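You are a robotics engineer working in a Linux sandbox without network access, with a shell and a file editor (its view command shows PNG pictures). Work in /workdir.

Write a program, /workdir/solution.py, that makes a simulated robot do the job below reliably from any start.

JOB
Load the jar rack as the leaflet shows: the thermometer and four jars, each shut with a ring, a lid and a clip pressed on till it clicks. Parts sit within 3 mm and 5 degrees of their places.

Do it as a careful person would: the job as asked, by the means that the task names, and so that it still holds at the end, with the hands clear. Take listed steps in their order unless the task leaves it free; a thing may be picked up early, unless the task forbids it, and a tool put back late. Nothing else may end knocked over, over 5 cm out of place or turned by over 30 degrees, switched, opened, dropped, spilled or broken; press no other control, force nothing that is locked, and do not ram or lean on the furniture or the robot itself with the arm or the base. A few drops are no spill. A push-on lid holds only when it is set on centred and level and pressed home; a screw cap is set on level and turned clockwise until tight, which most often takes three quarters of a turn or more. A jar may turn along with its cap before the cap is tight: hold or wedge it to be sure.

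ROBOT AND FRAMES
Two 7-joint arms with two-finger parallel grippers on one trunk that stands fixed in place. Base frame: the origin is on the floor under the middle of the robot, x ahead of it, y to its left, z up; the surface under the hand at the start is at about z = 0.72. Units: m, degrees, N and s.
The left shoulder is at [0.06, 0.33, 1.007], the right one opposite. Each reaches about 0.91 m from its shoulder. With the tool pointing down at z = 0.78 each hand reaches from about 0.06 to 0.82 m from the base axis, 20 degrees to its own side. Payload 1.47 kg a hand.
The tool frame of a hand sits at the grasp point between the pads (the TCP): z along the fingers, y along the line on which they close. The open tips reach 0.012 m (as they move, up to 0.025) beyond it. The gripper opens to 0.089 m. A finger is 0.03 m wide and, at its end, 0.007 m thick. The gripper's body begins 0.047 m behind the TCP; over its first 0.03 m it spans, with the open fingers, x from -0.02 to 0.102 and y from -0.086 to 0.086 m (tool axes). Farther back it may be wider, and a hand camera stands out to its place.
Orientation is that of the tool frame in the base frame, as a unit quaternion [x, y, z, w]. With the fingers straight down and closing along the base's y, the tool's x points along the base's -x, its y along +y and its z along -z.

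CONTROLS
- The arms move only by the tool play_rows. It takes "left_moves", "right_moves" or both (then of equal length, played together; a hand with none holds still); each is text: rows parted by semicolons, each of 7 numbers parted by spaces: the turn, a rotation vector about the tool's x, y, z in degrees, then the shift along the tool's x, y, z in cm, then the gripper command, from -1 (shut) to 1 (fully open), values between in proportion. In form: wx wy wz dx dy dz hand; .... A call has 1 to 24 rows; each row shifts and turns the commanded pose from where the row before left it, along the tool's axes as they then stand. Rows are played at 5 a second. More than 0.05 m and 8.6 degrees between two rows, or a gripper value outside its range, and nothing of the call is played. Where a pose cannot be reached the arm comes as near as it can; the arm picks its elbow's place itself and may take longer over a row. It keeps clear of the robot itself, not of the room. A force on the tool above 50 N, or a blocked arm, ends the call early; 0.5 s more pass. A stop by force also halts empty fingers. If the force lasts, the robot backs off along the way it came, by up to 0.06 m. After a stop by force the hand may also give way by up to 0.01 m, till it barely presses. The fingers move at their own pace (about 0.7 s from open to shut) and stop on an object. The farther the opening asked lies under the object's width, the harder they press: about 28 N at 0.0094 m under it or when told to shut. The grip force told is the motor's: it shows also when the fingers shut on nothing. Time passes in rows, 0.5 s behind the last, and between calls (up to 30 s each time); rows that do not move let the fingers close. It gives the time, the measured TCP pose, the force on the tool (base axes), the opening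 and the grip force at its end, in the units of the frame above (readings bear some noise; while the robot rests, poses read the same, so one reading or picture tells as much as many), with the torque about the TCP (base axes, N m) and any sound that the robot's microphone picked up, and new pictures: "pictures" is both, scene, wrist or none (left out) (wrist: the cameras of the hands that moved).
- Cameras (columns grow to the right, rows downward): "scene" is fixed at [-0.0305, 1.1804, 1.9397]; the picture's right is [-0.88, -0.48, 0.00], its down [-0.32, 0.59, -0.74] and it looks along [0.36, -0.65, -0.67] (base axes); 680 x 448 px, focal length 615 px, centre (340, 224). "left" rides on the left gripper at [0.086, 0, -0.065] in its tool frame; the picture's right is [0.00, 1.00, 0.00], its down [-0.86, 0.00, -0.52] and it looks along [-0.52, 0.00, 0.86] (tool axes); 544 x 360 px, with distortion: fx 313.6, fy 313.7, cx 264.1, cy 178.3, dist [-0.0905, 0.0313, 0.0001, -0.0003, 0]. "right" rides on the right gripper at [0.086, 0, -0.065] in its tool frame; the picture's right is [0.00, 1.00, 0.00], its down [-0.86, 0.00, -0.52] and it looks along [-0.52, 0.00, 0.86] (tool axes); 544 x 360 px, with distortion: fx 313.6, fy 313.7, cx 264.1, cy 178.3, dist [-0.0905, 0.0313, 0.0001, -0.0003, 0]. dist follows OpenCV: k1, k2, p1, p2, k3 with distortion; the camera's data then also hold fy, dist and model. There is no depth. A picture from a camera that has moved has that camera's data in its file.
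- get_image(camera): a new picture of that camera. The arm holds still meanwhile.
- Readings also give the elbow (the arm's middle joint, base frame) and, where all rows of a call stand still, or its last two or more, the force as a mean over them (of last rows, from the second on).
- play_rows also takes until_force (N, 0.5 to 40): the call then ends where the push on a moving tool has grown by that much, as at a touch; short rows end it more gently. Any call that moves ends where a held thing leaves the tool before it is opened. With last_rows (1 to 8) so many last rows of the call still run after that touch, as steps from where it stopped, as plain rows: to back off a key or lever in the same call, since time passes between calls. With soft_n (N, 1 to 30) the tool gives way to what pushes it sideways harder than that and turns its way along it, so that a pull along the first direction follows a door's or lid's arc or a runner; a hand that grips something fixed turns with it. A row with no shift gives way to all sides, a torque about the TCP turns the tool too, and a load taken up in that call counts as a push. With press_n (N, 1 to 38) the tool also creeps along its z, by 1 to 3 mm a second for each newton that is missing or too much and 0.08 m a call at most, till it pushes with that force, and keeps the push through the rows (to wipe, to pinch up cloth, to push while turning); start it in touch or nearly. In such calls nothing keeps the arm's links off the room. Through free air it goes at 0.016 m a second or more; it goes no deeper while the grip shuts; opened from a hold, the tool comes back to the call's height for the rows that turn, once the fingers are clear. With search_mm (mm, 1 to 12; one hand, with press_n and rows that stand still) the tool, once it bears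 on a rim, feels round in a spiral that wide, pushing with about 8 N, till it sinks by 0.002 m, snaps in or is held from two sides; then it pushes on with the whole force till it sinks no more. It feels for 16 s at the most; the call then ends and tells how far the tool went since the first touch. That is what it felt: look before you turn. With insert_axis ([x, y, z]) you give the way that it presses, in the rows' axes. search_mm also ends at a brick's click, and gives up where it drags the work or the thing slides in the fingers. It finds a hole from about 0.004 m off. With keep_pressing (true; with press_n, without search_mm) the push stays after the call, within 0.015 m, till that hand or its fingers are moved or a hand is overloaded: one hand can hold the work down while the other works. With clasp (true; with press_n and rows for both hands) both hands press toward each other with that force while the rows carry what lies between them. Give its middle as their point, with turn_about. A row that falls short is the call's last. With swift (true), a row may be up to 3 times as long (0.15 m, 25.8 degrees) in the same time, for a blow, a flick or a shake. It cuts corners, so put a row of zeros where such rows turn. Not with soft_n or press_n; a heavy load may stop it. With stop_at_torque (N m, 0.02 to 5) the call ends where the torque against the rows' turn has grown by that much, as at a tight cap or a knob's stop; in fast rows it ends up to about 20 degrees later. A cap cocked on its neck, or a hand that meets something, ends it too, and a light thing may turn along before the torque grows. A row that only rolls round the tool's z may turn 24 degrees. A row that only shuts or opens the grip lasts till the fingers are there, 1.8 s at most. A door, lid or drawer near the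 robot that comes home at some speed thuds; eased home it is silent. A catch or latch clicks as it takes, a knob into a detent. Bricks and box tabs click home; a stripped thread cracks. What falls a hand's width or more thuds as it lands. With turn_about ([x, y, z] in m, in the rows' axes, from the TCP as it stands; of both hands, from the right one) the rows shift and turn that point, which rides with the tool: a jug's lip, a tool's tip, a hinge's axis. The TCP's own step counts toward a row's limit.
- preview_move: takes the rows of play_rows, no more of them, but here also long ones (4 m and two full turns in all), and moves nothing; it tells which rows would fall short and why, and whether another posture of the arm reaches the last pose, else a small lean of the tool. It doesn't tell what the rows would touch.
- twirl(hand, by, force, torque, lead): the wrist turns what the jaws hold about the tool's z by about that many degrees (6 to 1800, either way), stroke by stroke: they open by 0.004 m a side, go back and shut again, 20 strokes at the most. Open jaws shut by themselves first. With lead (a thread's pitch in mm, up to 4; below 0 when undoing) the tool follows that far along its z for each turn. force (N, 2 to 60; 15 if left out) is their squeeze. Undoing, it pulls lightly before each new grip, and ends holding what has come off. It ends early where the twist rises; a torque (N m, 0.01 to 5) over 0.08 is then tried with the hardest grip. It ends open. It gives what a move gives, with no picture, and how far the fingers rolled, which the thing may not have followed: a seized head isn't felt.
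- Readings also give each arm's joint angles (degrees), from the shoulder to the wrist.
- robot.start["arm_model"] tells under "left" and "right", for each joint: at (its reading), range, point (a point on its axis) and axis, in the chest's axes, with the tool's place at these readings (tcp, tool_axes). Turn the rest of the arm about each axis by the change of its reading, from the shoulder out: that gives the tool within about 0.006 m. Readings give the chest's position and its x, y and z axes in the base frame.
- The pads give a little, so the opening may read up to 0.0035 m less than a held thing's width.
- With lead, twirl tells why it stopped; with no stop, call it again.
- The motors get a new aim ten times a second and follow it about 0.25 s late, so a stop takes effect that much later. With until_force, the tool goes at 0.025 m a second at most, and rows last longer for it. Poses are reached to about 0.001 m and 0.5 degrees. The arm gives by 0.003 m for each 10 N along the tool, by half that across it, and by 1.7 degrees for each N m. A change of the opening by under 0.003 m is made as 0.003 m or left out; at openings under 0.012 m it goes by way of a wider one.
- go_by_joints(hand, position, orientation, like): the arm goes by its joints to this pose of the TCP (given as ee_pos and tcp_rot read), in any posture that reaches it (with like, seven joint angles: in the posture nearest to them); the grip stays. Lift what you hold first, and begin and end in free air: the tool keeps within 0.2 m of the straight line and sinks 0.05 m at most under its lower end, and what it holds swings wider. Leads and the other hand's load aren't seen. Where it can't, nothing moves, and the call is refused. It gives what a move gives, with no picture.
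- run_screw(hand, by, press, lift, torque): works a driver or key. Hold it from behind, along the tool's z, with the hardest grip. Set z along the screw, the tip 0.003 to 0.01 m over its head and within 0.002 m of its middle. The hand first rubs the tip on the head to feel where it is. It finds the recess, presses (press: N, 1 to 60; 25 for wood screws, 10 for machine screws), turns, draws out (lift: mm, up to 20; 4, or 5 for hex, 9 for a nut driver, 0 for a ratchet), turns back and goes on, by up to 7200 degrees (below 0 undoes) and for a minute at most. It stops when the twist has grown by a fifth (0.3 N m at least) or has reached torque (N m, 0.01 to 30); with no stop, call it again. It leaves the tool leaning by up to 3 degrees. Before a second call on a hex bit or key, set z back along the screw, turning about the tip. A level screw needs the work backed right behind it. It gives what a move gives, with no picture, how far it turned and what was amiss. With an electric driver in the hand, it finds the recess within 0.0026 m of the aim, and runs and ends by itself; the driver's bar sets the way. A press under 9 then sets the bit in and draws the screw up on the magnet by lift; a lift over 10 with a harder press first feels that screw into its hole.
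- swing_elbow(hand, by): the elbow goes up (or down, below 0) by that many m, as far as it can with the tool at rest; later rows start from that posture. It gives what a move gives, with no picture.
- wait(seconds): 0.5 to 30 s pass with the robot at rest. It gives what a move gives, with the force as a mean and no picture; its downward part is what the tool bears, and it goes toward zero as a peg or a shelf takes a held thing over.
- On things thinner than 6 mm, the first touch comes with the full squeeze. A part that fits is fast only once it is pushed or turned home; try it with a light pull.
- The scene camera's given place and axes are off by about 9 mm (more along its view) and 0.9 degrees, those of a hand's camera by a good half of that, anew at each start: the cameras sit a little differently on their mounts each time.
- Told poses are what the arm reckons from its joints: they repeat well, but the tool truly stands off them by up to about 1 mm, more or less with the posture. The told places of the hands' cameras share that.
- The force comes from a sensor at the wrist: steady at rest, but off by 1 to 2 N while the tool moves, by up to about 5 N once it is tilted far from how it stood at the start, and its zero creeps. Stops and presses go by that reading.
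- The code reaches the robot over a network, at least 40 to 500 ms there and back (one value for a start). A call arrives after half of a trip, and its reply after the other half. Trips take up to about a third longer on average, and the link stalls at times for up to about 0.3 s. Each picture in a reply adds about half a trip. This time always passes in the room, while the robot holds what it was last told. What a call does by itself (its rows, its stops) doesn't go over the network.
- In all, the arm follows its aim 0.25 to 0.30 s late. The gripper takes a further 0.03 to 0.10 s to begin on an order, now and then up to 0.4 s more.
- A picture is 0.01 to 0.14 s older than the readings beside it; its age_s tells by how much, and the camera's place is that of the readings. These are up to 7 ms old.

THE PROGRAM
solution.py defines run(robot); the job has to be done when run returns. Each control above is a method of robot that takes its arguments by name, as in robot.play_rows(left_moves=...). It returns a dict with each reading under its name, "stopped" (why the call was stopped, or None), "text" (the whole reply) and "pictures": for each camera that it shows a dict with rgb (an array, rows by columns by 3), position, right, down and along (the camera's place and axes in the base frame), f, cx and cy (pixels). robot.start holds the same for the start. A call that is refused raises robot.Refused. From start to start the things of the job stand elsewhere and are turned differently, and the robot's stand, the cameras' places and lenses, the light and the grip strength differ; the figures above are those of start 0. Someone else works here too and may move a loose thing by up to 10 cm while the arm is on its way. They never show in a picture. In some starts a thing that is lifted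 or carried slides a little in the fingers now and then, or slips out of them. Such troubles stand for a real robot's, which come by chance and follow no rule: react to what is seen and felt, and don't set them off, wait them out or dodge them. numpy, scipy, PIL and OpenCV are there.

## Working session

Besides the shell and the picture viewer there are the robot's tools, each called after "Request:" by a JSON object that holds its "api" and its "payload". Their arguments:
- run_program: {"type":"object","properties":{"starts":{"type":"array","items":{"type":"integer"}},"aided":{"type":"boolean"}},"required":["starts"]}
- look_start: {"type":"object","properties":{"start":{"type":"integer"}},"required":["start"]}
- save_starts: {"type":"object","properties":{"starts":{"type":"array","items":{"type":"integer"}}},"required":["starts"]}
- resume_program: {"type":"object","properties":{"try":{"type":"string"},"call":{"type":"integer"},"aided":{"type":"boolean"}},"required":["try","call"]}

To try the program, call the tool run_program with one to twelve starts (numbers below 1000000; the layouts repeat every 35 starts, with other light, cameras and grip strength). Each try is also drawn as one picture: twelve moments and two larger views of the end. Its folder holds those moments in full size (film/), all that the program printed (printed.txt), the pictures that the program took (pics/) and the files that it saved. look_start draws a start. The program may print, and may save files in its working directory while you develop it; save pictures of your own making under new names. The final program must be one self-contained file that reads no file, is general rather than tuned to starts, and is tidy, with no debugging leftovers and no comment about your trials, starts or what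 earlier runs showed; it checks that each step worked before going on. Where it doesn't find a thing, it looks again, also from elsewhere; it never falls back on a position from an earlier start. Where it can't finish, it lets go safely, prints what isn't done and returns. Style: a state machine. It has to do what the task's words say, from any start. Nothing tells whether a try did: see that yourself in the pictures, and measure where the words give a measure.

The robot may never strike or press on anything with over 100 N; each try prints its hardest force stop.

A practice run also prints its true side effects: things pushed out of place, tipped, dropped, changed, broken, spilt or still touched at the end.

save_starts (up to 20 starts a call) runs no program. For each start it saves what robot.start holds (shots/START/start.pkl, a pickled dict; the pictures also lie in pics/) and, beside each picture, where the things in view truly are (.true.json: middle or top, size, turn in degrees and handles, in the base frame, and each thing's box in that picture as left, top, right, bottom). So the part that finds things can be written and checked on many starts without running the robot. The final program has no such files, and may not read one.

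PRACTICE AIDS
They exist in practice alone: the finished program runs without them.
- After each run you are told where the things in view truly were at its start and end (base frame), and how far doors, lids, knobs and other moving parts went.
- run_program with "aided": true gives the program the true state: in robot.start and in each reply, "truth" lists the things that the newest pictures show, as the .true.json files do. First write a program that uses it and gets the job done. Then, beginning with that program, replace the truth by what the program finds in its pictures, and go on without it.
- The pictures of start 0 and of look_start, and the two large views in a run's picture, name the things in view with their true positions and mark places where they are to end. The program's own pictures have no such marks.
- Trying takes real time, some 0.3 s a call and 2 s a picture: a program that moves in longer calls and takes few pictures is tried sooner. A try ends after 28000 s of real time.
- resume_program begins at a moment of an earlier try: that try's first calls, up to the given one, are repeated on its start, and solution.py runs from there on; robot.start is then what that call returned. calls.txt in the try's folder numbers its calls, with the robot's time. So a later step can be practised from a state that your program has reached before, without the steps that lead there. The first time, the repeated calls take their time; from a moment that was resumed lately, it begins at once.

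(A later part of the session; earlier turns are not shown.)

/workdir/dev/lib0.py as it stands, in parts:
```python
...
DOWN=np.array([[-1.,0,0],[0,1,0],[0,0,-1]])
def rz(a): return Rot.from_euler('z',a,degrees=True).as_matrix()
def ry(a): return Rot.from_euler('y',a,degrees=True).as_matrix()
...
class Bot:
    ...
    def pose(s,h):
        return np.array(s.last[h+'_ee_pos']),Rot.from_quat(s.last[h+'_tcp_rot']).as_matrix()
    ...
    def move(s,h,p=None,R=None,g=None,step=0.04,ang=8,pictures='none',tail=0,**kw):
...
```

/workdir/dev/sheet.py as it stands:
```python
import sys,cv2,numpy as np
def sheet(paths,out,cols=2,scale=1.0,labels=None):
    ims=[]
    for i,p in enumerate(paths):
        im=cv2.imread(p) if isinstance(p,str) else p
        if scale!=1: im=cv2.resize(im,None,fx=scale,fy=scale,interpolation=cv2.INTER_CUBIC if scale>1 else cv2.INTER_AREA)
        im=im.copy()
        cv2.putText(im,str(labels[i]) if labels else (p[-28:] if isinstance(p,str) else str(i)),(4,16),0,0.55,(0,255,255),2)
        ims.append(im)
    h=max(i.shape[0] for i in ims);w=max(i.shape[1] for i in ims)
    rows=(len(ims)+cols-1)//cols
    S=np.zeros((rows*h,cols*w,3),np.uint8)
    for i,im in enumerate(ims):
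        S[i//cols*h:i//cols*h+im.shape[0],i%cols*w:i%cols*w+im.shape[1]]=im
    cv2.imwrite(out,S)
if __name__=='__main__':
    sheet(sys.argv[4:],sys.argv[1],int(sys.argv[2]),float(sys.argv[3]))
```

View /workdir/out/a.png

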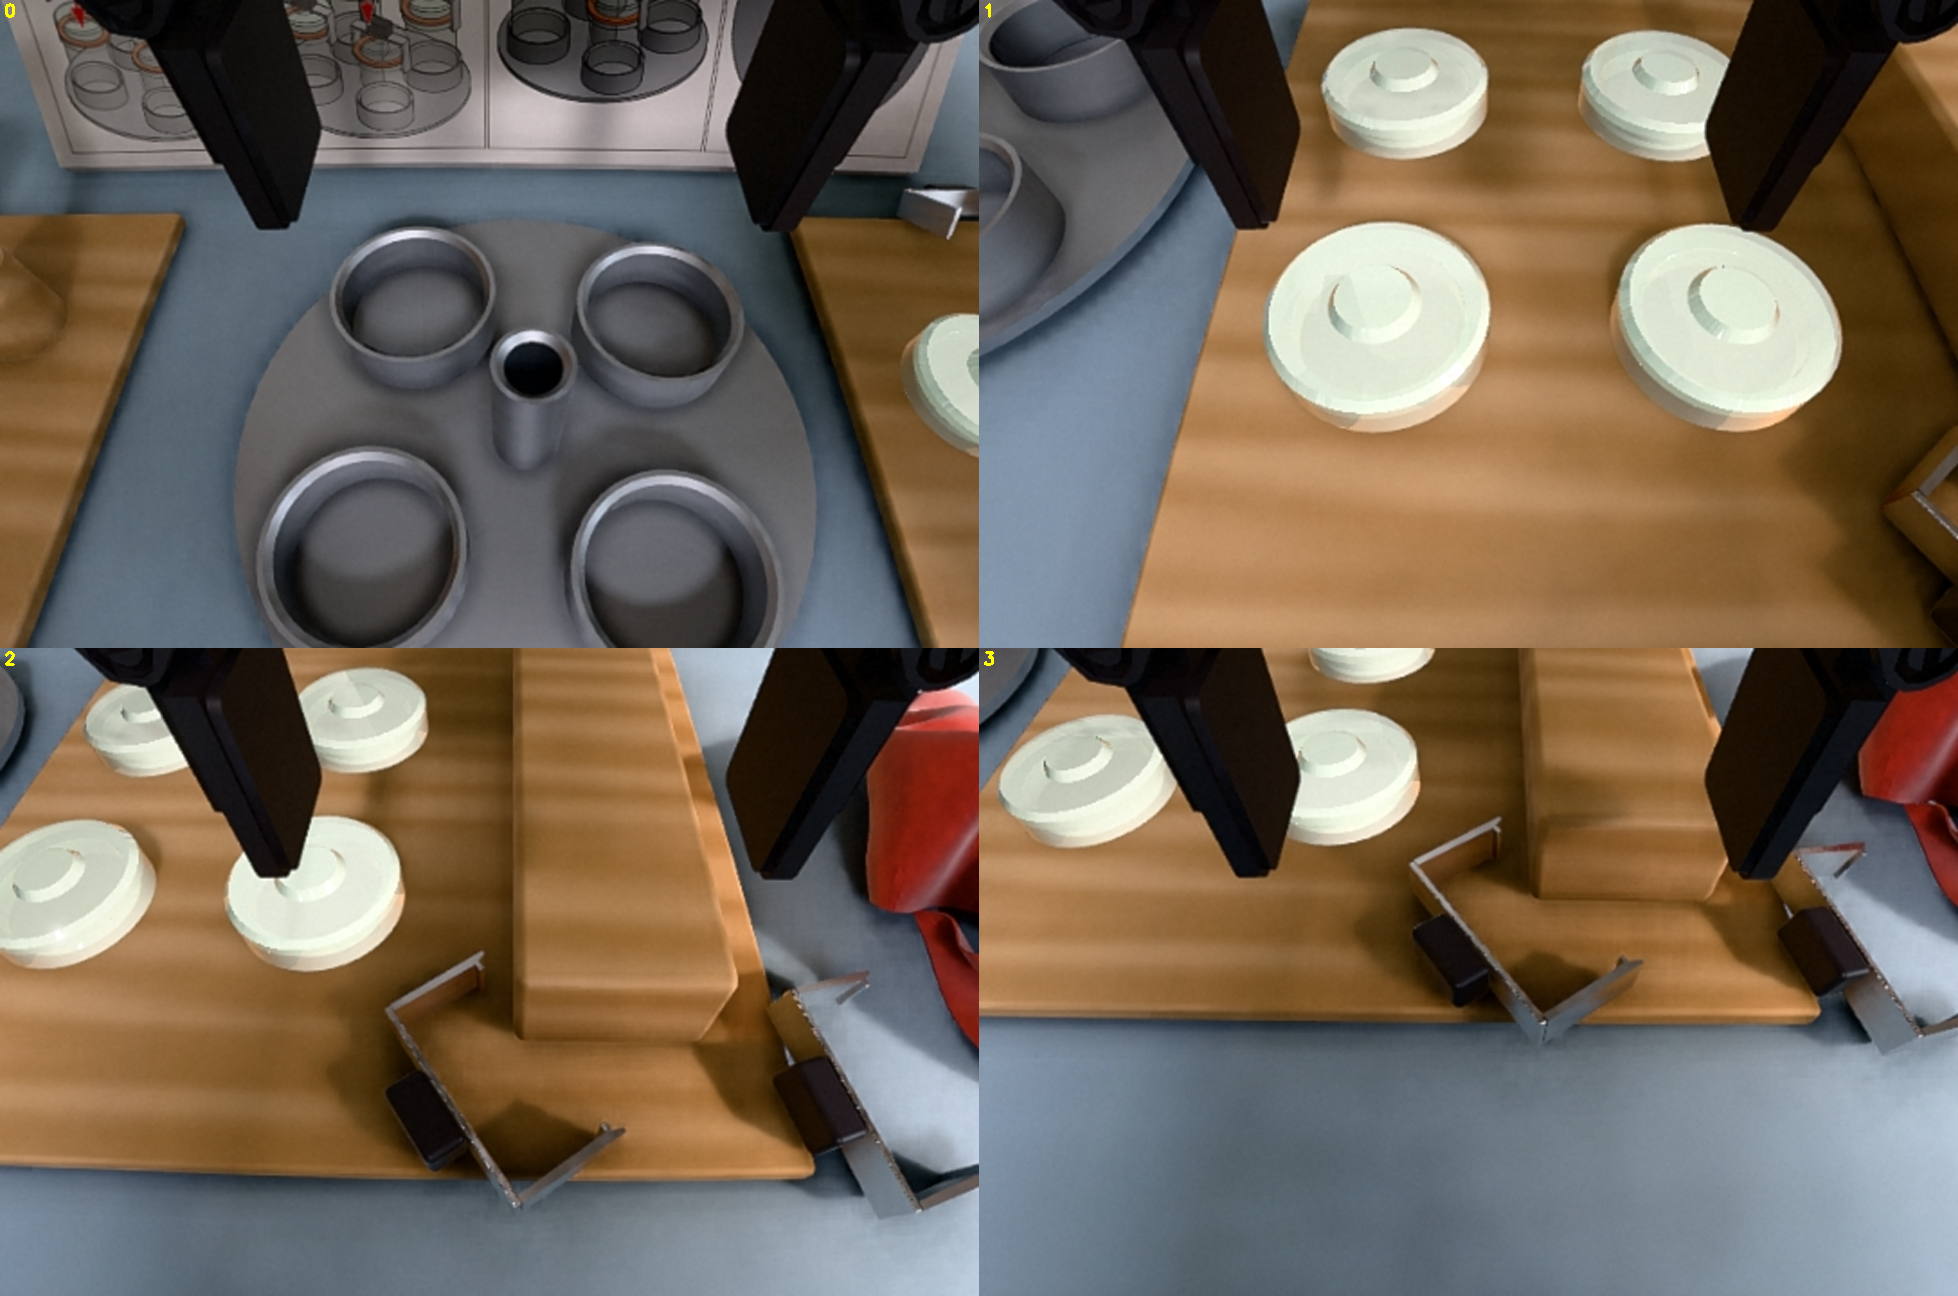

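View /workdir/out/b.png

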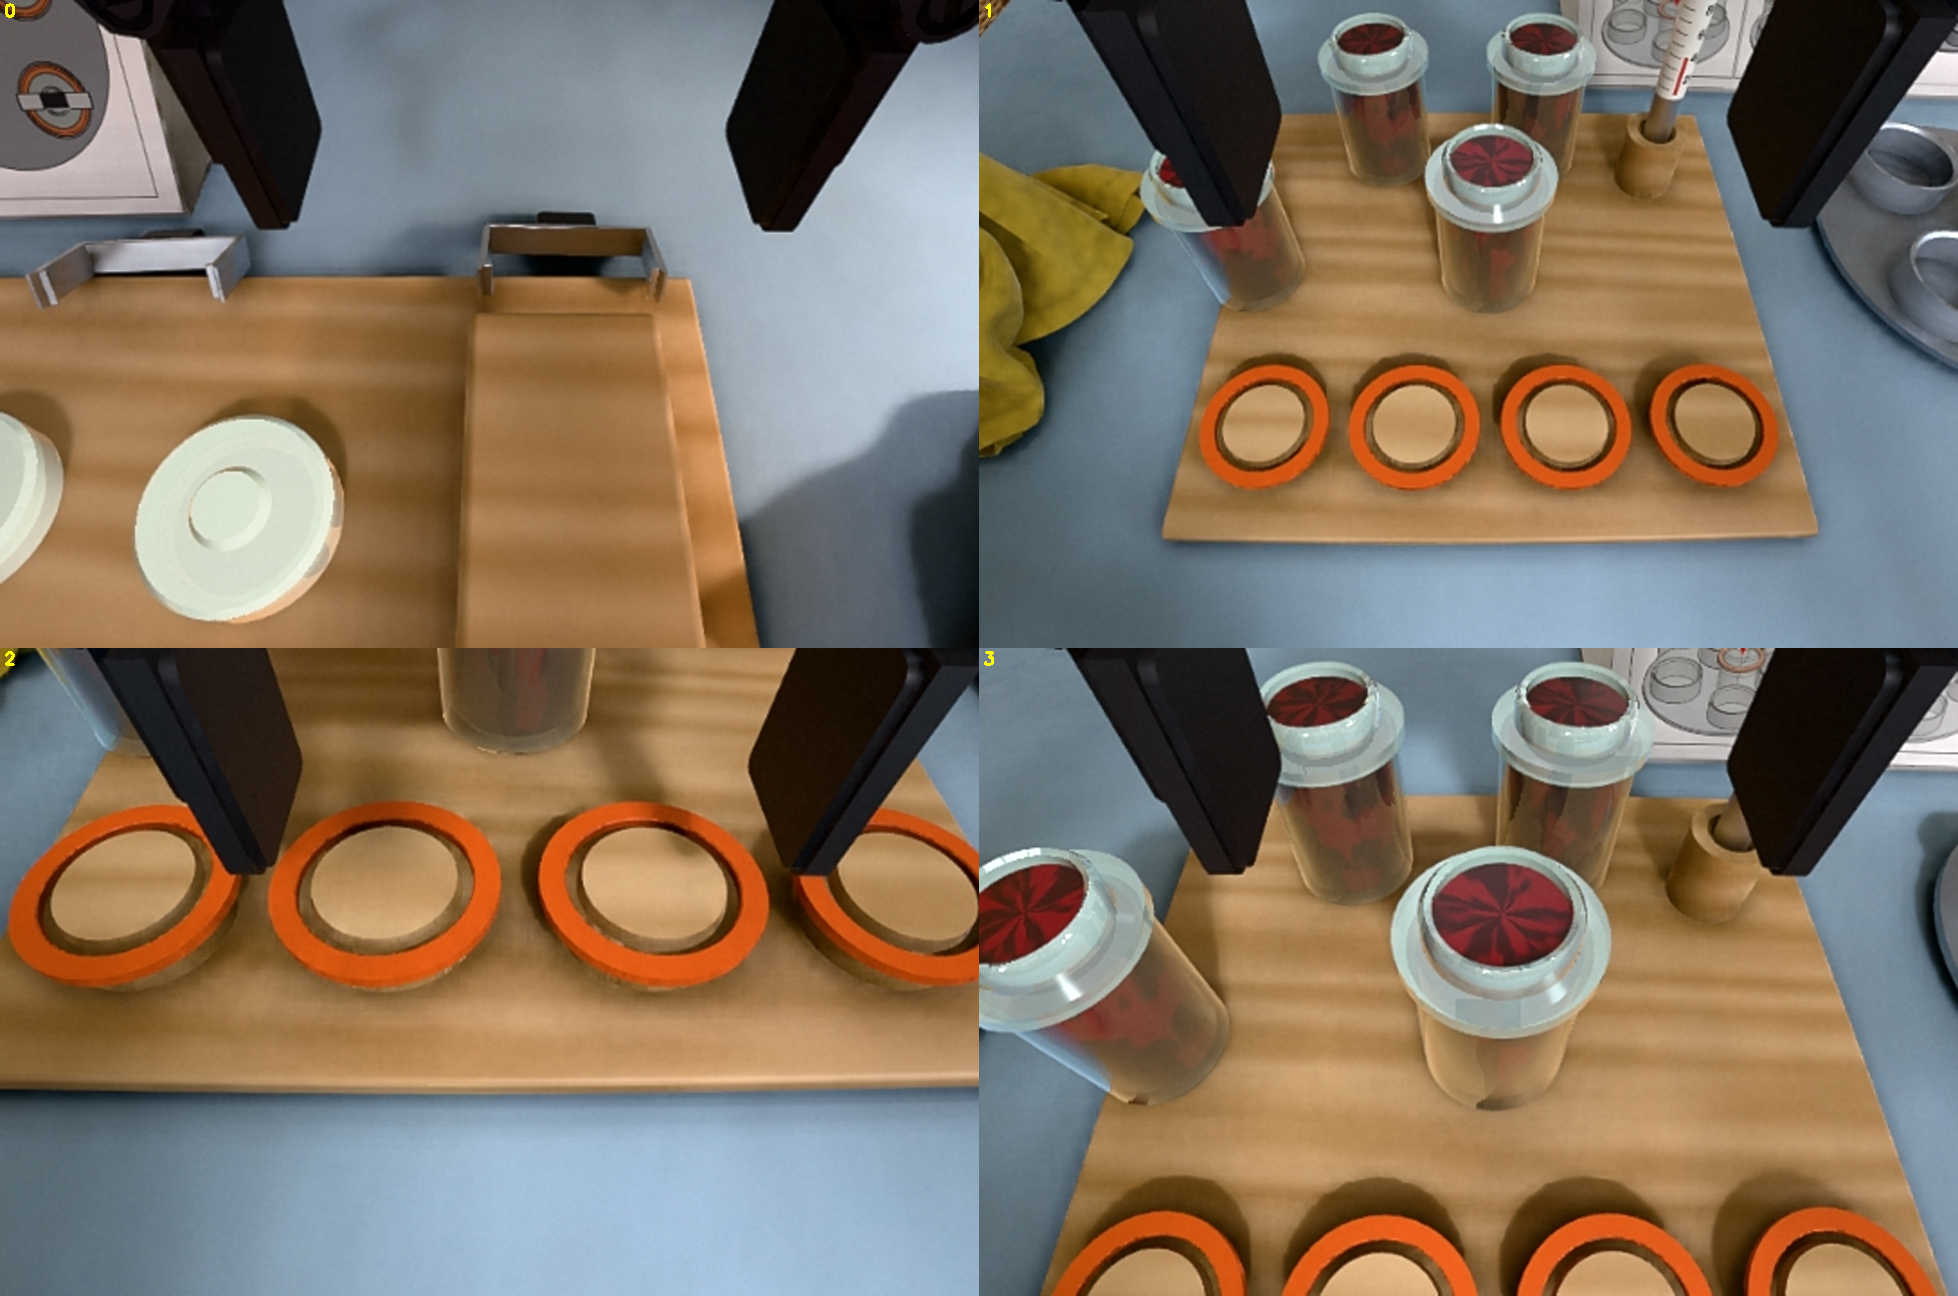

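```bash
cd /workdir
cat > dev/kin0.py <<'E'
class Kin:
    def __init__(s,start,h):
        m=start['arm_model'][h]; o=np.array(start['chest position']); A=np.array(start['chest axes']).T
        s.at=np.radians(m['at']); s.rng=np.radians(m['range'])
        s.pt=o+np.array(m['point'])@A.T; s.ax=np.array(m['axis'])@A.T; s.ax/=np.linalg.norm(s.ax,axis=1)[:,None]
        s.tcp=o+A@m['tcp']; s.R=Rot.from_matrix(A@np.array(m['tool_axes']).T).as_matrix()
        s.K=np.array([[[0,-z,y],[z,0,-x],[-y,x,0]] for x,y,z in s.ax]); s.K2=s.K@s.K
    def fk(s,q):
        q=np.atleast_2d(q); n=len(q); d=q-s.at
        R=np.tile(np.eye(3),(n,1,1)); t=np.zeros((n,3)); P=[];A=[]
        for i in range(7):
            p=R@s.pt[i]+t; P.append(p); A.append(R@s.ax[i])
            R=R@(np.eye(3)+np.sin(d[:,i,None,None])*s.K[i]+(1-np.cos(d[:,i,None,None]))*s.K2[i])
            t=p-R@s.pt[i]
        return R@s.tcp+t,R@s.R,np.stack(P,1),np.stack(A,1)
    def ik(s,p,R,q0,it=40,lock=True):
        q=np.atleast_2d(q0).copy()
        for _ in range(it):
            pc,Rc,P,A=s.fk(q)
            e=np.c_[p-pc,0.3*Rot.from_matrix(R@Rc.transpose(0,2,1)).as_rotvec()]
            J=np.concatenate([np.cross(A,pc[:,None]-P),0.3*A],2).transpose(0,2,1)
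            if lock: J[:,:,2]=0
            dq=(J.transpose(0,2,1)@np.linalg.solve(J@J.transpose(0,2,1)+1e-4*np.eye(6),e[...,None]))[...,0]
            dq*=np.minimum(1,0.4/np.abs(dq).max(1,keepdims=True).clip(1e-9))
            q+=dq
            if lock: q[:,6]=(q[:,6]+np.pi)%(2*np.pi)-np.pi; q[:,:6]=q[:,:6].clip(s.rng[:6,0],s.rng[:6,1])
            else: q=q.clip(s.rng[:,0],s.rng[:,1])
        return q,np.linalg.norm(e,axis=1)
    def solve(s,p,R):
        v=p-s.pt[0]; az=np.arctan2(v[1],v[0])*s.ax[0][2]
        q,e=s.ik(p,R,np.array([az,0.4,0,1.7,0,1.0,0]))
        return q[0],e[0]
def camR(cam,target,yaw):
    a=np.array(target,float)-cam; a/=np.linalg.norm(a)
    hv=rz(yaw)@np.array([0,1.,0]); r=hv-a*(hv@a); r/=np.linalg.norm(r)
    C=np.array([[0,1,0],[-0.8552,0,-0.5183],[-0.5183,0,0.8552]]).T
    R=Rot.from_matrix(np.c_[r,np.cross(a,r),a]@C.T).as_matrix()
    return np.array(cam)-R@np.array([0.086,0,-0.065]),R
def jump(b,h,p,R):
    k=Kin(b.r.start,h); q,e=k.solve(np.array(p,float),R)
    if e>0.002 or abs(q[6])>np.radians(174): print('no ik',p,np.degrees(q).round(),e); return False
    try: b.last=b.r.go_by_joints(hand=h,position=[float(v) for v in p],orientation=[float(v) for v in Rot.from_matrix(R).as_quat()],like=[float(v) for v in np.degrees(q)])
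    except b.r.Refused as x: print('refused',x); return False
    print('jump t=%.1f'%b.last['t'],np.degrees(q).round(),b.last[h+'_joint angles'],np.round((b.pose(h)[0]-p)*1000,1),b.last['stopped'])
    return True
E
python3 - <<'E'
exec(open('dev/lib0.py').read()+open('dev/kin0.py').read())
st=pickle.load(open('shots/0/start.pkl','rb'))
for h in('left','right'):
    k=Kin(st,h)
    p,R,P,A=k.fk(np.zeros(7)); print(h,p.round(3),R.round(2),P.round(4),A.round(2),sep='\n')
k=Kin(st,'left')
for tilt in (0,10,20,30,45):
  for z in(0.74,0.83,0.9,1.0):
    best=0
    for r in np.arange(0.6,0.95,0.005):
        q,e=k.solve(np.array([0.06+r,0.33,z]),ry(-tilt)@rz(180)@DOWN)
        if e<1e-3: best=r;qb=q
    print(tilt,z,round(best,3),np.degrees(qb).round())
E
```

```text
left
[[-0.041  0.33   1.889]]
[[[-1. -0.  0.]
  [ 0. -1.  0.]
  [ 0.  0.  1.]]]
[[[ 0.06    0.33    1.0071]
  [ 0.06    0.33    1.0071]
  [ 0.0599  0.33    1.3001]
  [ 0.1125  0.33    1.3001]
  [ 0.0349  0.33    1.6426]
  [ 0.0349  0.33    1.6426]
  [-0.0411  0.33    1.7397]]]
[[[ 0.  0. -1.]
  [ 0.  1.  0.]
  [ 0.  0. -1.]
  [ 0.  1. -0.]
  [-0. -0. -1.]
  [ 0.  1. -0.]
  [-0. -0. -1.]]]
right
[[-0.041 -0.33   1.889]]
[[[-1. -0.  0.]
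  [ 0. -1.  0.]
  [ 0.  0.  1.]]]
[[[ 0.0598 -0.33    1.0071]
  [ 0.0598 -0.33    1.0071]
  [ 0.0599 -0.33    1.3001]
  [ 0.1124 -0.33    1.3001]
  [ 0.0348 -0.33    1.6426]
  [ 0.0348 -0.33    1.6426]
  [-0.0412 -0.3299  1.7396]]]
[[[ 0.  0.  1.]
  [ 0.  1.  0.]
  [ 0. -0.  1.]
  [ 0.  1. -0.]
  [ 0.  0.  1.]
  [ 0.  1.  0.]
  [ 0.  0.  1.]]]
0 0.74 0.725 [-0. 82.  0. 23.  0. 75. -0.]
0 0.83 0.72 [-0. 70.  0. 29. -0. 81. -0.]
0 0.9 0.71 [-0. 67.  0. 23. -0. 90. -0.]
0 1.0 0.68 [-0. 58.  0. 23. -0. 99. -0.]
10 0.74 0.765 [-0. 81.  0. 27.  0. 62. -0.]
10 0.83 0.765 [-0. 75.  0. 23.  0. 72. -0.]
10 0.9 0.755 [-0. 69.  0. 23.  0. 78. -0.]
10 1.0 0.725 [-0. 55.  0. 32. -0. 83. -0.]
20 0.74 0.8 [-0. 81.  0. 31.  0. 48. -0.]
20 0.83 0.805 [-0. 77.  0. 23.  0. 60. -0.]
20 0.9 0.795 [-0. 66.  0. 32.  0. 62. -0.]
20 1.0 0.77 [-0. 56.  0. 34.  0. 70. -0.]
30 0.74 0.83 [-0. 84.  0. 31.  0. 36. -0.]
30 0.83 0.835 [-0. 74.  0. 34.  0. 42. -0.]
30 0.9 0.835 [-0. 74.  0. 23.  0. 53. -0.]
30 1.0 0.815 [-0. 62.  0. 28.  0. 60. -0.]
45 0.74 0.86 [-0. 91.  0. 26.  0. 18. -0.]
45 0.83 0.875 [-0. 85.  0. 23.  0. 27. -0.]
45 0.9 0.875 [-0. 74.  0. 32.  0. 29. -0.]
45 1.0 0.865 [-0. 65.  0. 32.  0. 38. -0.]
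```

```bash
cd /workdir; cat dev/lib0.py dev/kin0.py > solution.py; cat >> solution.py <<'E'
def run(robot):
    b=Bot(robot); D=[]
    def snap(h,tag):
        r=robot.get_image(camera=h); 
        D.append(dict(tag=tag,h=h,pic=r['pictures'][h],pos=r.get(h+'_ee_pos'),rot=r.get(h+'_tcp_rot'),gap=r.get(h+'_finger_gap'),truth=r.get('truth'),keys=list(r)))
    def view(h,tag,target,yaw,el,d,lift=0.0):
        target=np.array(target,float)
        cam=target+rz(yaw)@np.array([-np.cos(np.radians(el)),0,np.sin(np.radians(el))])*d
        p,R=camR(cam,target,yaw)
        if lift:
            p0,R0=b.pose(h); b.move(h,[p0[0],p0[1],max(p0[2],0.9)])
            if not jump(b,h,p+[0,0,lift],R): return
            b.move(h,p,R)
        elif not jump(b,h,p,R): return
        snap(h,tag)
        if lift: b.move(h,p+[0,0,lift],R)
    jump(b,'left',[0.35,0.5,1.0],rz(90)@DOWN)
    rack=[0.651,-0.036,0.745]
    for yaw,el,d in[(0,65,.25),(-40,60,.22),(-70,70,.22),(80,65,.22),(110,70,.25),(0,45,.22),(0,85,.3)]:
        view('right','rack',rack,yaw,el,d)
    lid=[0.448,-0.33,0.728]
    for yaw,el,d in[(90,60,.16),(180,60,.16),(-90,60,.16)]: view('right','lid',lid,yaw,el,d,0.1)
    view('right','lid',lid,90,25,.18,0.1)
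    clip=[0.55,-0.395,0.76]
    for yaw,el,d in[(30,30,.15),(-30,45,.15),(90,45,.15),(180,50,.16),(-60,70,.16)]: view('right','clip',clip,yaw,el,d,0.1)
    jump(b,'right',[0.35,-0.5,1.0],rz(-90)@DOWN)
    for yaw,el,d in[(0,65,.25),(40,60,.22),(-70,70,.22),(-110,70,.25),(0,45,.22)]:
        view('left','rack',rack,yaw,el,d)
    for yaw,el,d in[(20,25,.2),(-30,40,.17),(90,75,.17)]: view('left','ring',[0.537,0.262,0.74],yaw,el,d,0.1)
    for yaw,el,d in[(25,20,.2),(40,45,.2),(-40,70,.2)]: view('left','jar',[0.622,0.315,0.79],yaw,el,d,0.1)
    for yaw,el,d in[(25,25,.24),(-30,50,.24)]: view('left','thermo',[0.692,0.14,0.80],yaw,el,d,0.1)
    jump(b,'left',[0.35,0.3,0.9],rz(90)@DOWN)
    for g in(1,0.5,0,-0.5,-1):
        b.move('left',g=g,tail=4); snap('left','finger')
    pickle.dump(D,open('data.pkl','wb'))
E
```

```text
(no output)
```

Request:
{"api": "run_program", "payload": {"starts": [4], "aided": true}}

```text
start 4: the program ran to its end; ended at 186 s after 118 calls; force stops 0; side effects: none; picture: runs/005_start4/film.png
truly, at the start (base frame, m): jar rack middle [0.651, -0.036, 0.751], turned -83.0 degrees; cherry jar middle [0.622, 0.315, 0.769], turned -90.0 degrees; rubber sealing ring middle [0.537, 0.325, 0.74], turned -90.0 degrees; glass jar lid middle [0.527, -0.214, 0.737], turned -138.0 degrees; cherry jar middle [0.622, 0.23, 0.769], turned -90.0 degrees; rubber sealing ring middle [0.537, 0.262, 0.74], turned -90.0 degrees; glass jar lid middle [0.448, -0.33, 0.728], turned -6.0 degrees; cherry jar middle [0.748, 0.316, 0.769], turned -100.0 degrees; rubber sealing ring middle [0.537, 0.199, 0.74], turned -90.0 degrees; glass jar lid middle [0.667, -0.222, 0.737], turned -90.0 degrees; cherry jar middle [0.707, 0.23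, 0.769], turned -90.0 degrees; rubber sealing ring middle [0.537, 0.136, 0.74], turned -90.0 degrees; glass jar lid middle [0.667, -0.307, 0.737], turned -90.0 degrees; preserving thermometer middle [0.692, 0.14, 0.798], turned -90.0 degrees; spring clip middle [0.55, -0.395, 0.753], turned -90.0 degrees; spring clip middle [0.766, -0.396, 0.732], turned -5.0 degrees
truly, at the end (base frame, m): jar rack middle [0.651, -0.036, 0.751], turned -83.0 degrees; cherry jar middle [0.622, 0.315, 0.769], turned -90.0 degrees; rubber sealing ring middle [0.537, 0.325, 0.74], turned -90.0 degrees; glass jar lid middle [0.527, -0.214, 0.737], turned -138.0 degrees; cherry jar middle [0.622, 0.23, 0.769], turned -90.0 degrees; rubber sealing ring middle [0.537, 0.262, 0.74], turned -90.0 degrees; glass jar lid middle [0.448, -0.33, 0.728], turned -6.0 degrees; cherry jar middle [0.748, 0.316, 0.769], turned -100.0 degrees; rubber sealing ring middle [0.537, 0.199, 0.74], turned -90.0 degrees; glass jar lid middle [0.667, -0.222, 0.737], turned -90.0 degrees; cherry jar middle [0.707, 0.23, 0.769], turned -90.0 degrees; rubber sealing ring middle [0.537, 0.136, 0.74], turned -90.0 degrees; glass jar lid middle [0.667, -0.307, 0.737], turned -90.0 degrees; preserving thermometer middle [0.692, 0.14, 0.798], turned -90.0 degrees; spring clip middle [0.55, -0.395, 0.753], turned -90.0 degrees; spring clip middle [0.766, -0.396, 0.732], turned -5.0 degrees
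 0.1 stop None [8.4, 10.8, -1.0, 120.0, -14.8, 40.8, -122.1]
left t=140.2 err [-0.3 -0.5  0.1] rot 0.33 F [0.1, -0.1, 0.1] gap 0.0889 gf 0.1 stop None [8.2, 4.1, 0.0, 111.4, -12.0, 55.8, -126.0]
left t=141.1 err [ 0.2  0.  -0.1] rot 0.15 F [0.1, 0.0, 0.3] gap 0.0889 gf 0.0 stop None [8.2, 4.1, 0.0, 111.3, -12.0, 55.8, -125.9]
jump t=147.2 [  5.  26.   0.  76.  -6.  87. 145.] [6.9, 26.5, -3.0, 75.3, -5.4, 87.5, 144.4] [-0.1 -0.6  0.9] None
left t=148.4 err [ 0.7 -0.2 -0.4] rot 0.19 F [0.2, 0.2, 0.0] gap 0.0889 gf 0.1 stop None [4.8, 29.2, -0.6, 87.7, -6.5, 72.4, 147.0]
left t=150.6 err [-0.1  0.4 -0.6] rot 0.19 F [0.5, 0.0, 0.0] gap 0.0889 gf 0.1 stop None [5.4, 26.3, -1.3, 75.7, -6.0, 87.2, 145.2]
left t=151.4 err [0. 0. 0.] rot 0.00 F [0.3, 0.1, 0.1] gap 0.0889 gf 0.0 stop None [5.4, 26.3, -1.3, 75.7, -6.0, 87.1, 145.2]
jump t=157.0 [  32.    9.    0.  110.  -39.   49. -100.] [28.5, 8.6, 4.0, 110.0, -39.7, 48.9, -99.1] [ 0.7  0.3 -0.3] None
left t=159.1 err [-0.6 -0.6  0.5] rot 0.37 F [0.3, -0.9, 0.0] gap 0.0889 gf 0.0 stop None [31.5, 16.3, -0.8, 115.6, -47.6, 37.7, -88.1]
left t=160.4 err [-0.4 -0.2 -0.3] rot 0.30 F [0.5, -1.0, -0.3] gap 0.0889 gf 0.2 stop None [30.5, 8.5, 1.9, 110.0, -38.8, 48.8, -100.0]
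left t=161.3 err [-0.1 -0.1  0.8] rot 0.00 F [0.5, -0.8, -0.1] gap 0.0889 gf 0.0 stop None [30.5, 8.5, 1.9, 109.9, -38.8, 48.9, -100.0]
jump t=167.2 [ 15.  18.   0.  86.   2.  68. 164.] [17.0, 17.9, -2.9, 85.4, 3.2, 68.3, 163.4] [0.6 0.1 0.9] None
left t=168.5 err [-0.4 -0.8 -0.2] rot 0.25 F [0.2, -0.1, 0.5] gap 0.0889 gf 0.0 stop None [17.2, 20.7, -2.8, 98.1, 4.5, 52.7, 162.1]
left t=169.8 err [-0.9  0.1 -0.1] rot 0.25 F [0.4, 0.1, -0.1] gap 0.0889 gf 0.0 stop None [17.4, 17.6, -3.4, 86.0, 3.9, 67.9, 163.0]
jump t=175.7 [  6. -31.   0. 157.   0.  54. -84.] [6.8, -31.2, -1.0, 156.9, -0.6, 54.4, -83.7] [0.3 0.4 0.7] None
left t=177.3 err [0.1 0.  0. ] rot 0.08 F [0.7, 0.3, 0.7] gap 0.0889 gf 0.0 stop None [6.8, -31.2, -1.0, 156.9, -0.6, 54.4, -83.6]
left t=179.3 err [0. 0. 0.] rot 0.00 F [0.8, 0.1, 0.5] gap 0.0668 gf 0.1 stop None [6.8, -31.2, -1.0, 156.9, -0.6, 54.4, -83.6]
left t=181.3 err [0. 0. 0.] rot 0.00 F [0.4, 0.2, 0.4] gap 0.0441 gf 0.1 stop None [6.8, -31.2, -1.0, 156.9, -0.6, 54.4, -83.6]
left t=183.5 err [0. 0. 0.] rot 0.00 F [0.3, 0.2, 0.6] gap 0.0220 gf 0.1 stop None [6.8, -31.2, -1.0, 156.9, -0.6, 54.4, -83.6]
left t=185.4 err [0. 0. 0.] rot 0.00 F [0.4, 0.3, 0.5] gap 0.0000 gf 23.1 stop None [6.8, -31.2, -1.0, 156.9, -0.6, 54.4, -83.6]
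```

```bash
cd /workdir; d=$(ls -d runs/* | tail -1); ls $d; grep -v "err" $d/printed.txt | cut -c1-170; tail -5 $d/printed.txt
```

```text
calls.txt
data.pkl
film
film.png
pics
printed.txt
solution.py
jump t=2.1 [ -30.  -27.    0.  137.    0.   70. -120.] [-28.0, -27.5, -2.2, 137.5, -0.9, 69.9, -119.4] [-0.6  0.2 -0.3] None
jump t=4.5 [  27.   42.    0.   67.    3.   76. -154.] [25.6, 42.2, 1.6, 67.0, 1.8, 76.5, -153.7] [-0.6  0.8 -1.3] None
jump t=6.2 [  28.   41.    0.   74.    1.   65. -112.] [28.6, 41.4, -0.8, 73.9, 2.0, 65.0, -112.7] [ 0.2 -0.  -0.3] None
jump t=7.6 [ 23.  43.   0.  72.  12.  65. -92.] [24.1, 42.6, -1.5, 72.3, 13.7, 65.0, -92.5] [ 0.4 -0.4  0.2] None
jump t=12.9 [ 27.  45.   0.  67.  -5.  72. 129.] [27.3, 45.3, -0.5, 66.5, -4.7, 72.1, 128.5] [ 0.3 -0.5 -0.7] None
jump t=14.4 [ 29.  44.   0.  65. -12.  73. 103.] [27.9, 43.3, 1.9, 65.8, -13.0, 72.9, 103.3] [-0.5  0.5  0.3] None
jump t=20.1 [  30.   26.    0.  105.  -11.   38. -141.] [28.9, 25.9, 1.8, 104.6, -13.0, 38.2, -139.9] [0.4 0.5 0.3] None
no ik [ 0.67328891 -0.036       0.94755166] [  22.   65.    0.   22.   10.  113. -156.] 0.07961840273781891
jump t=26.7 [  1. -10.   0. 140.  -2.  51.  92.] [1.1, -10.6, 0.3, 140.1, -1.8, 50.4, 92.6] [-0.2  0.4  0.2] None
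jump t=32.7 [ -0. -12.   0. 142.   0.  49.  -0.] [0.5, -12.2, -0.6, 142.0, 0.0, 48.9, -0.2] [ 0.2  0.  -0.2] None
jump t=38.8 [ -1. -10.   0. 140.   2.  51. -92.] [3.1, -10.4, -4.3, 139.8, 0.6, 50.7, -91.5] [-0.3  0.2  0.1] None
jump t=45.8 [-24.   1.   0. 131.  33.  68.  48.] [-12.2, 0.7, -12.2, 130.6, 33.3, 68.1, 47.5] [0.  0.  0.4] None
jump t=51.4 [-14.  -6.   0. 139.  40.  32. 104.] [-8.5, -5.9, -5.7, 138.9, 38.6, 31.5, 105.0] [-0.2  0.4  0.4] None
jump t=60.6 [  -5.   -2.    0.  130.   -9.   39. -149.] [-1.2, -1.5, -4.2, 130.2, -9.2, 39.2, -148.7] [-0.1  0.5  0.3] None
jump t=69.1 [-14.  10.   0. 113.  15.  62.  68.] [-9.7, 9.7, -4.4, 112.4, 15.8, 62.3, 68.0] [0.  0.8 0.1] None
jump t=74.8 [ -7.  15.   0. 103.  -1.  71.  -7.] [-9.1, 14.9, 2.4, 102.6, -1.7, 71.4, -6.2] [0.3 0.1 0.2] None
jump t=81.7 [ -13.   14.    0.  104.    9.   69. -136.] [-13.4, 14.3, 0.8, 104.1, 8.7, 69.5, -136.1] [0.  0.1 0.5] None
jump t=85.9 [ -30.  -27.    0.  137.    0.   70. -120.] [-28.2, -27.3, -1.9, 137.3, -0.9, 70.0, -119.5] [-0.2 -0.6  0.1] None
jump t=89.3 [  32.   54.    0.   46.    3.   85. -149.] [30.9, 53.6, 2.1, 47.4, 1.6, 84.1, -148.1] [ 0.   0.9 -0. ] None
jump t=91.3 [  33.   52.    0.   56.    1.   73. -107.] [32.9, 51.8, 0.9, 56.0, 0.5, 72.5, -106.7] [0.1 0.5 0.4] None
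no ik [ 0.64979159 -0.03267991  0.87124329] [ 34.  62.   0.  36.  -6.  90. 144.] 0.018116753461419003
jump t=97.2 [ 34.  58.   0.  39. -11.  85. 106.] [35.5, 58.3, -3.3, 39.7, -7.9, 84.8, 104.7] [-0.2  0.7 -0. ] None
jump t=102.8 [  36.   33.    0.   93.  -12.   43. -136.] [35.6, 33.0, 1.2, 93.1, -13.1, 43.5, -134.7] [-0.4  0.3 -0. ] None
jump t=106.2 [  17.  -19.    0.  153.  -50.   26. -101.] [17.0, -18.8, -0.1, 153.5, -50.1, 25.8, -100.8] [-0.2  0.8 -0.2] None
jump t=116.8 [  5.  -9.   0. 141.  15.  31. 143.] [1.1, -8.5, 3.6, 141.0, 16.2, 31.5, 142.1] [ 0.   0.1 -0.5] None
jump t=125.9 [  -1.    5.    0.  120.   20.   57. -102.] [3.6, 5.2, -4.7, 120.3, 20.3, 56.6, -102.4] [-0.1  0.5 -0.9] None
jump t=131.6 [  10.  -10.    0.  140.  -53.   26. -102.] [8.7, -10.4, 0.6, 140.5, -53.2, 25.9, -101.7] [-0.2  0.3 -0.7] None
jump t=136.8 [   8.    4.    0.  111.  -12.   56. -125.] [9.1, 4.2, -0.7, 111.3, -12.6, 55.8, -125.1] [ 0.5 -0.  -0.6] None
jump t=147.2 [  5.  26.   0.  76.  -6.  87. 145.] [6.9, 26.5, -3.0, 75.3, -5.4, 87.5, 144.4] [-0.1 -0.6  0.9] None
jump t=157.0 [  32.    9.    0.  110.  -39.   49. -100.] [28.5, 8.6, 4.0, 110.0, -39.7, 48.9, -99.1] [ 0.7  0.3 -0.3] None
jump t=167.2 [ 15.  18.   0.  86.   2.  68. 164.] [17.0, 17.9, -2.9, 85.4, 3.2, 68.3, 163.4] [0.6 0.1 0.9] None
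jump t=175.7 [  6. -31.   0. 157.   0.  54. -84.] [6.8, -31.2, -1.0, 156.9, -0.6, 54.4, -83.7] [0.3 0.4 0.7] None
left t=177.3 err [0.1 0.  0. ] rot 0.08 F [0.7, 0.3, 0.7] gap 0.0889 gf 0.0 stop None [6.8, -31.2, -1.0, 156.9, -0.6, 54.4, -83.6]
left t=179.3 err [0. 0. 0.] rot 0.00 F [0.8, 0.1, 0.5] gap 0.0668 gf 0.1 stop None [6.8, -31.2, -1.0, 156.9, -0.6, 54.4, -83.6]
left t=181.3 err [0. 0. 0.] rot 0.00 F [0.4, 0.2, 0.4] gap 0.0441 gf 0.1 stop None [6.8, -31.2, -1.0, 156.9, -0.6, 54.4, -83.6]
left t=183.5 err [0. 0. 0.] rot 0.00 F [0.3, 0.2, 0.6] gap 0.0220 gf 0.1 stop None [6.8, -31.2, -1.0, 156.9, -0.6, 54.4, -83.6]
left t=185.4 err [0. 0. 0.] rot 0.00 F [0.4, 0.3, 0.5] gap 0.0000 gf 23.1 stop None [6.8, -31.2, -1.0, 156.9, -0.6, 54.4, -83.6]
```

```bash
cd /workdir; cp runs/005_start4/data.pkl dev/geo4.pkl; python3 - <<'E'
import cv2,glob,sys,pickle
sys.path.insert(0,'dev')
from sheet import sheet
D=pickle.load(open('dev/geo4.pkl','rb'))
print(D[0]['keys'])
for i,d in enumerate(D):
    if d['tag']=='clip': print(i,[(t['centre'],t['yaw'],t['tilt']) for t in d['truth'] if 'clip' in t['name']],len(d['truth']))
print([(i,d['tag']) for i,d in enumerate(D)])
def crop(i,w=230,h=170):
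    im=D[i]['pic']['rgb'][::-1,::-1,::-1]; cx,cy=544-264,360-178
    return cv2.resize(im[cy-h//2:cy+h//2,cx-w//2:cx+w//2],None,fx=2.8,fy=2.8,interpolation=cv2.INTER_CUBIC)
I=[9,10,11,12,19,22,23,25,5]
sheet([crop(i) for i in I],'out/a.png',3,1,I)
E
```

```text
['stopped', 'text', 'taken', 'truth', 'pictures']
10 [([0.55, -0.395, 0.753], -90.0, 0), ([0.766, -0.396, 0.732], -5.0, 90)] 16
11 [([0.55, -0.395, 0.753], -90.0, 0), ([0.766, -0.396, 0.732], -5.0, 90)] 16
12 [([0.55, -0.395, 0.753], -90.0, 0), ([0.766, -0.396, 0.732], -5.0, 90)] 16
13 [([0.55, -0.395, 0.753], -90.0, 0), ([0.766, -0.396, 0.732], -5.0, 90)] 16
14 [([0.55, -0.395, 0.753], -90.0, 0), ([0.766, -0.396, 0.732], -5.0, 90)] 16
[(0, 'rack'), (1, 'rack'), (2, 'rack'), (3, 'rack'), (4, 'rack'), (5, 'rack'), (6, 'lid'), (7, 'lid'), (8, 'lid'), (9, 'lid'), (10, 'clip'), (11, 'clip'), (12, 'clip'), (13, 'clip'), (14, 'clip'), (15, 'rack'), (16, 'rack'), (17, 'rack'), (18, 'rack'), (19, 'ring'), (20, 'ring'), (21, 'ring'), (22, 'jar'), (23, 'jar'), (24, 'jar'), (25, 'thermo'), (26, 'thermo'), (27, 'finger'), (28, 'finger'), (29, 'finger'), (30, 'finger'), (31, 'finger')]
```

View /workdir/out/a.png

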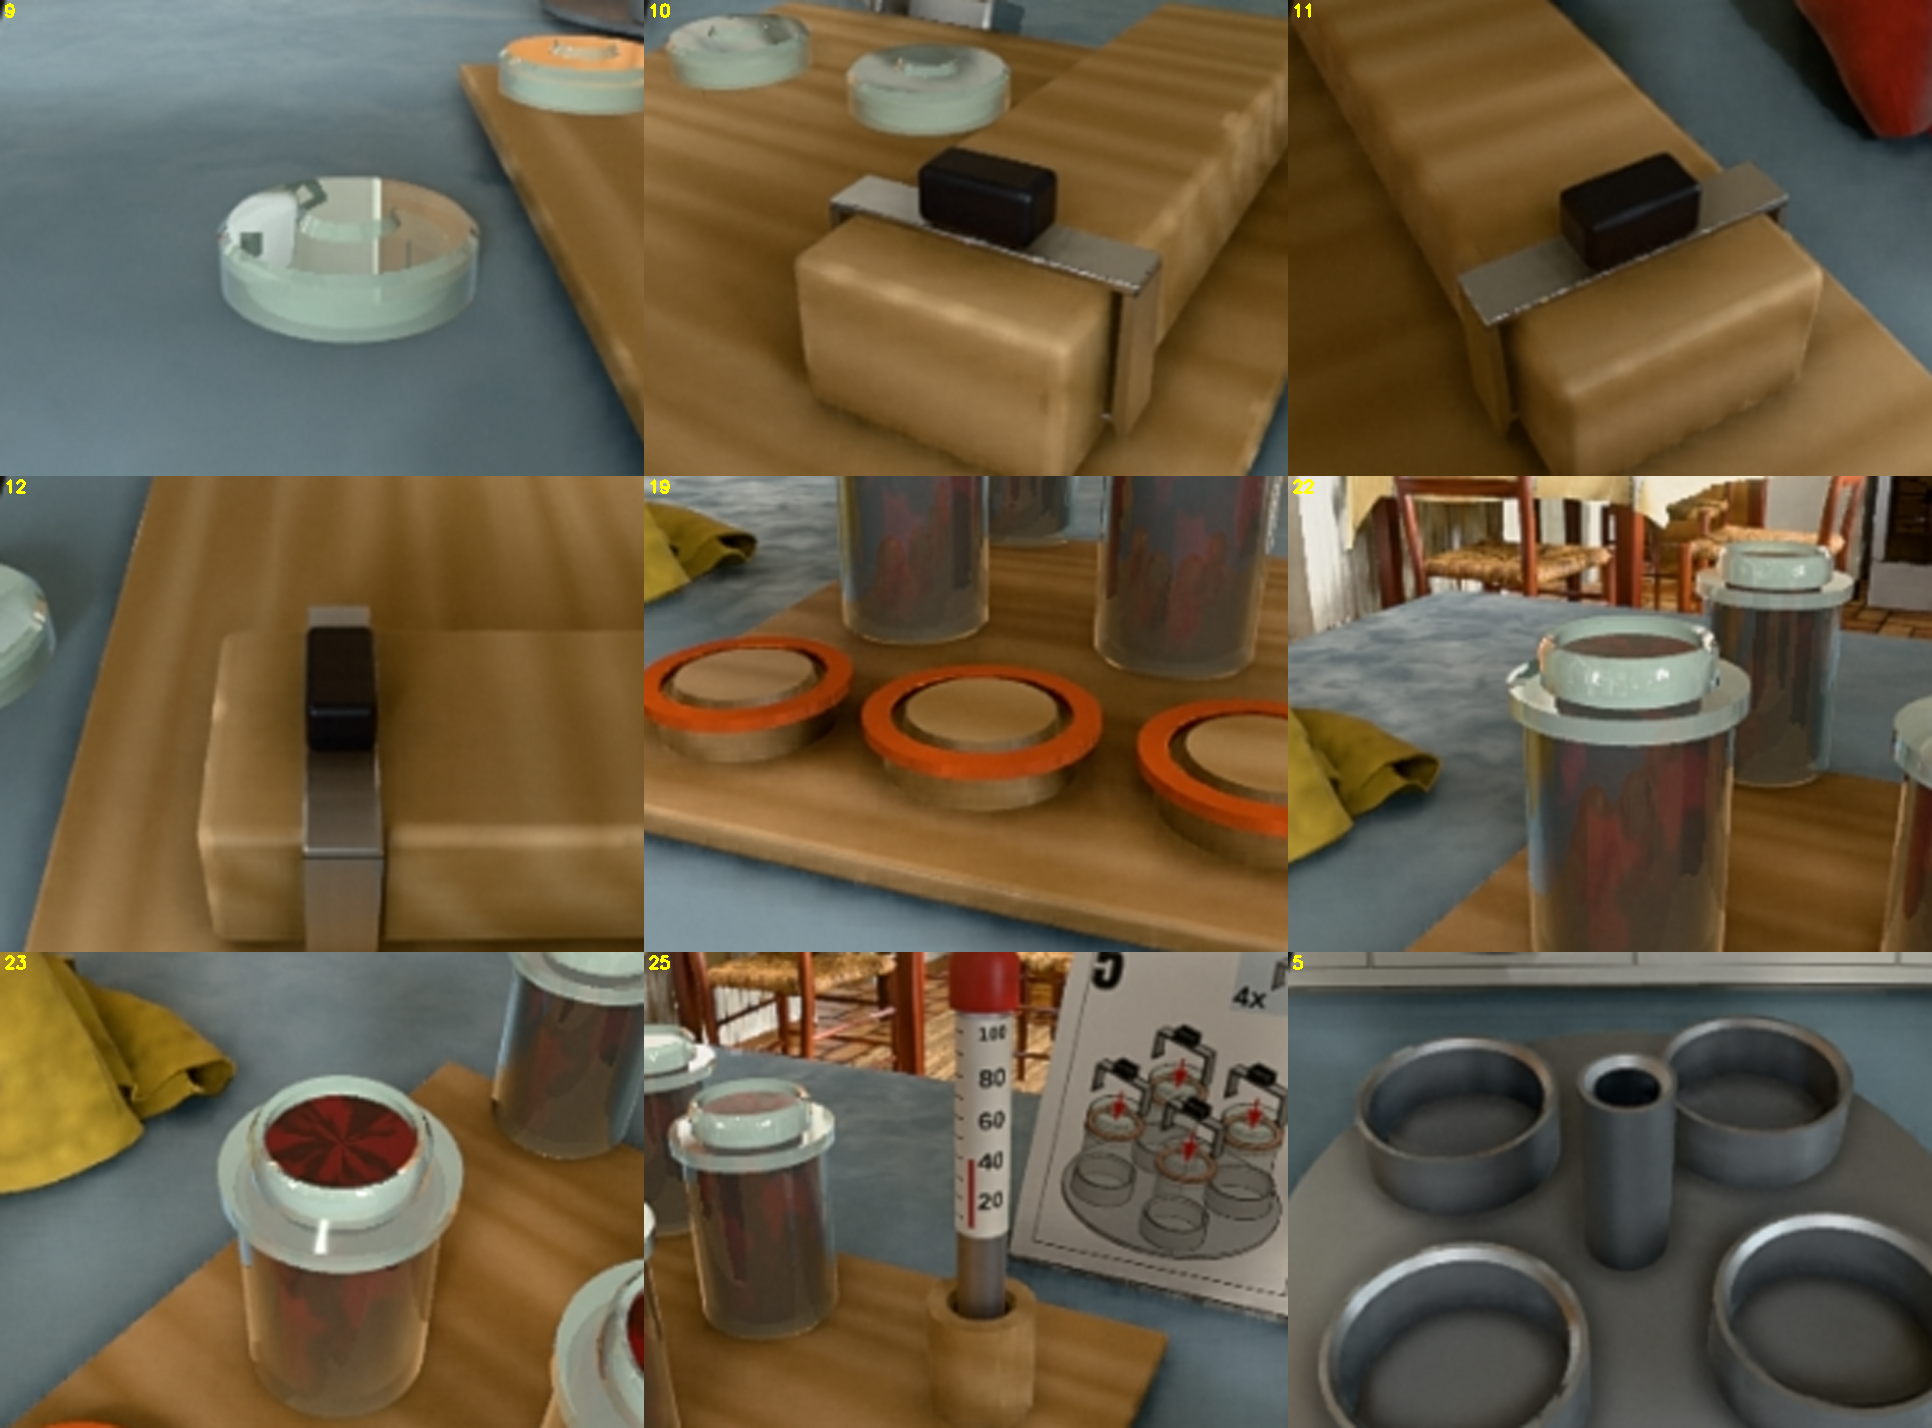

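```bash
cd /workdir; python3 - <<'E'
import cv2,glob,sys,pickle,numpy as np
sys.path.insert(0,'dev')
from sheet import sheet
D=pickle.load(open('dev/geo4.pkl','rb'))
def g(i):
    im=D[i]['pic']['rgb'][180:,:,::-1]
    return cv2.resize((255*(im/255.)**0.55).astype(np.uint8),None,fx=2.6,fy=2.6,interpolation=cv2.INTER_CUBIC)
sheet([g(i) for i in (27,29,31)],'out/a.png',1,1)
E
```

```text
(no output)
```

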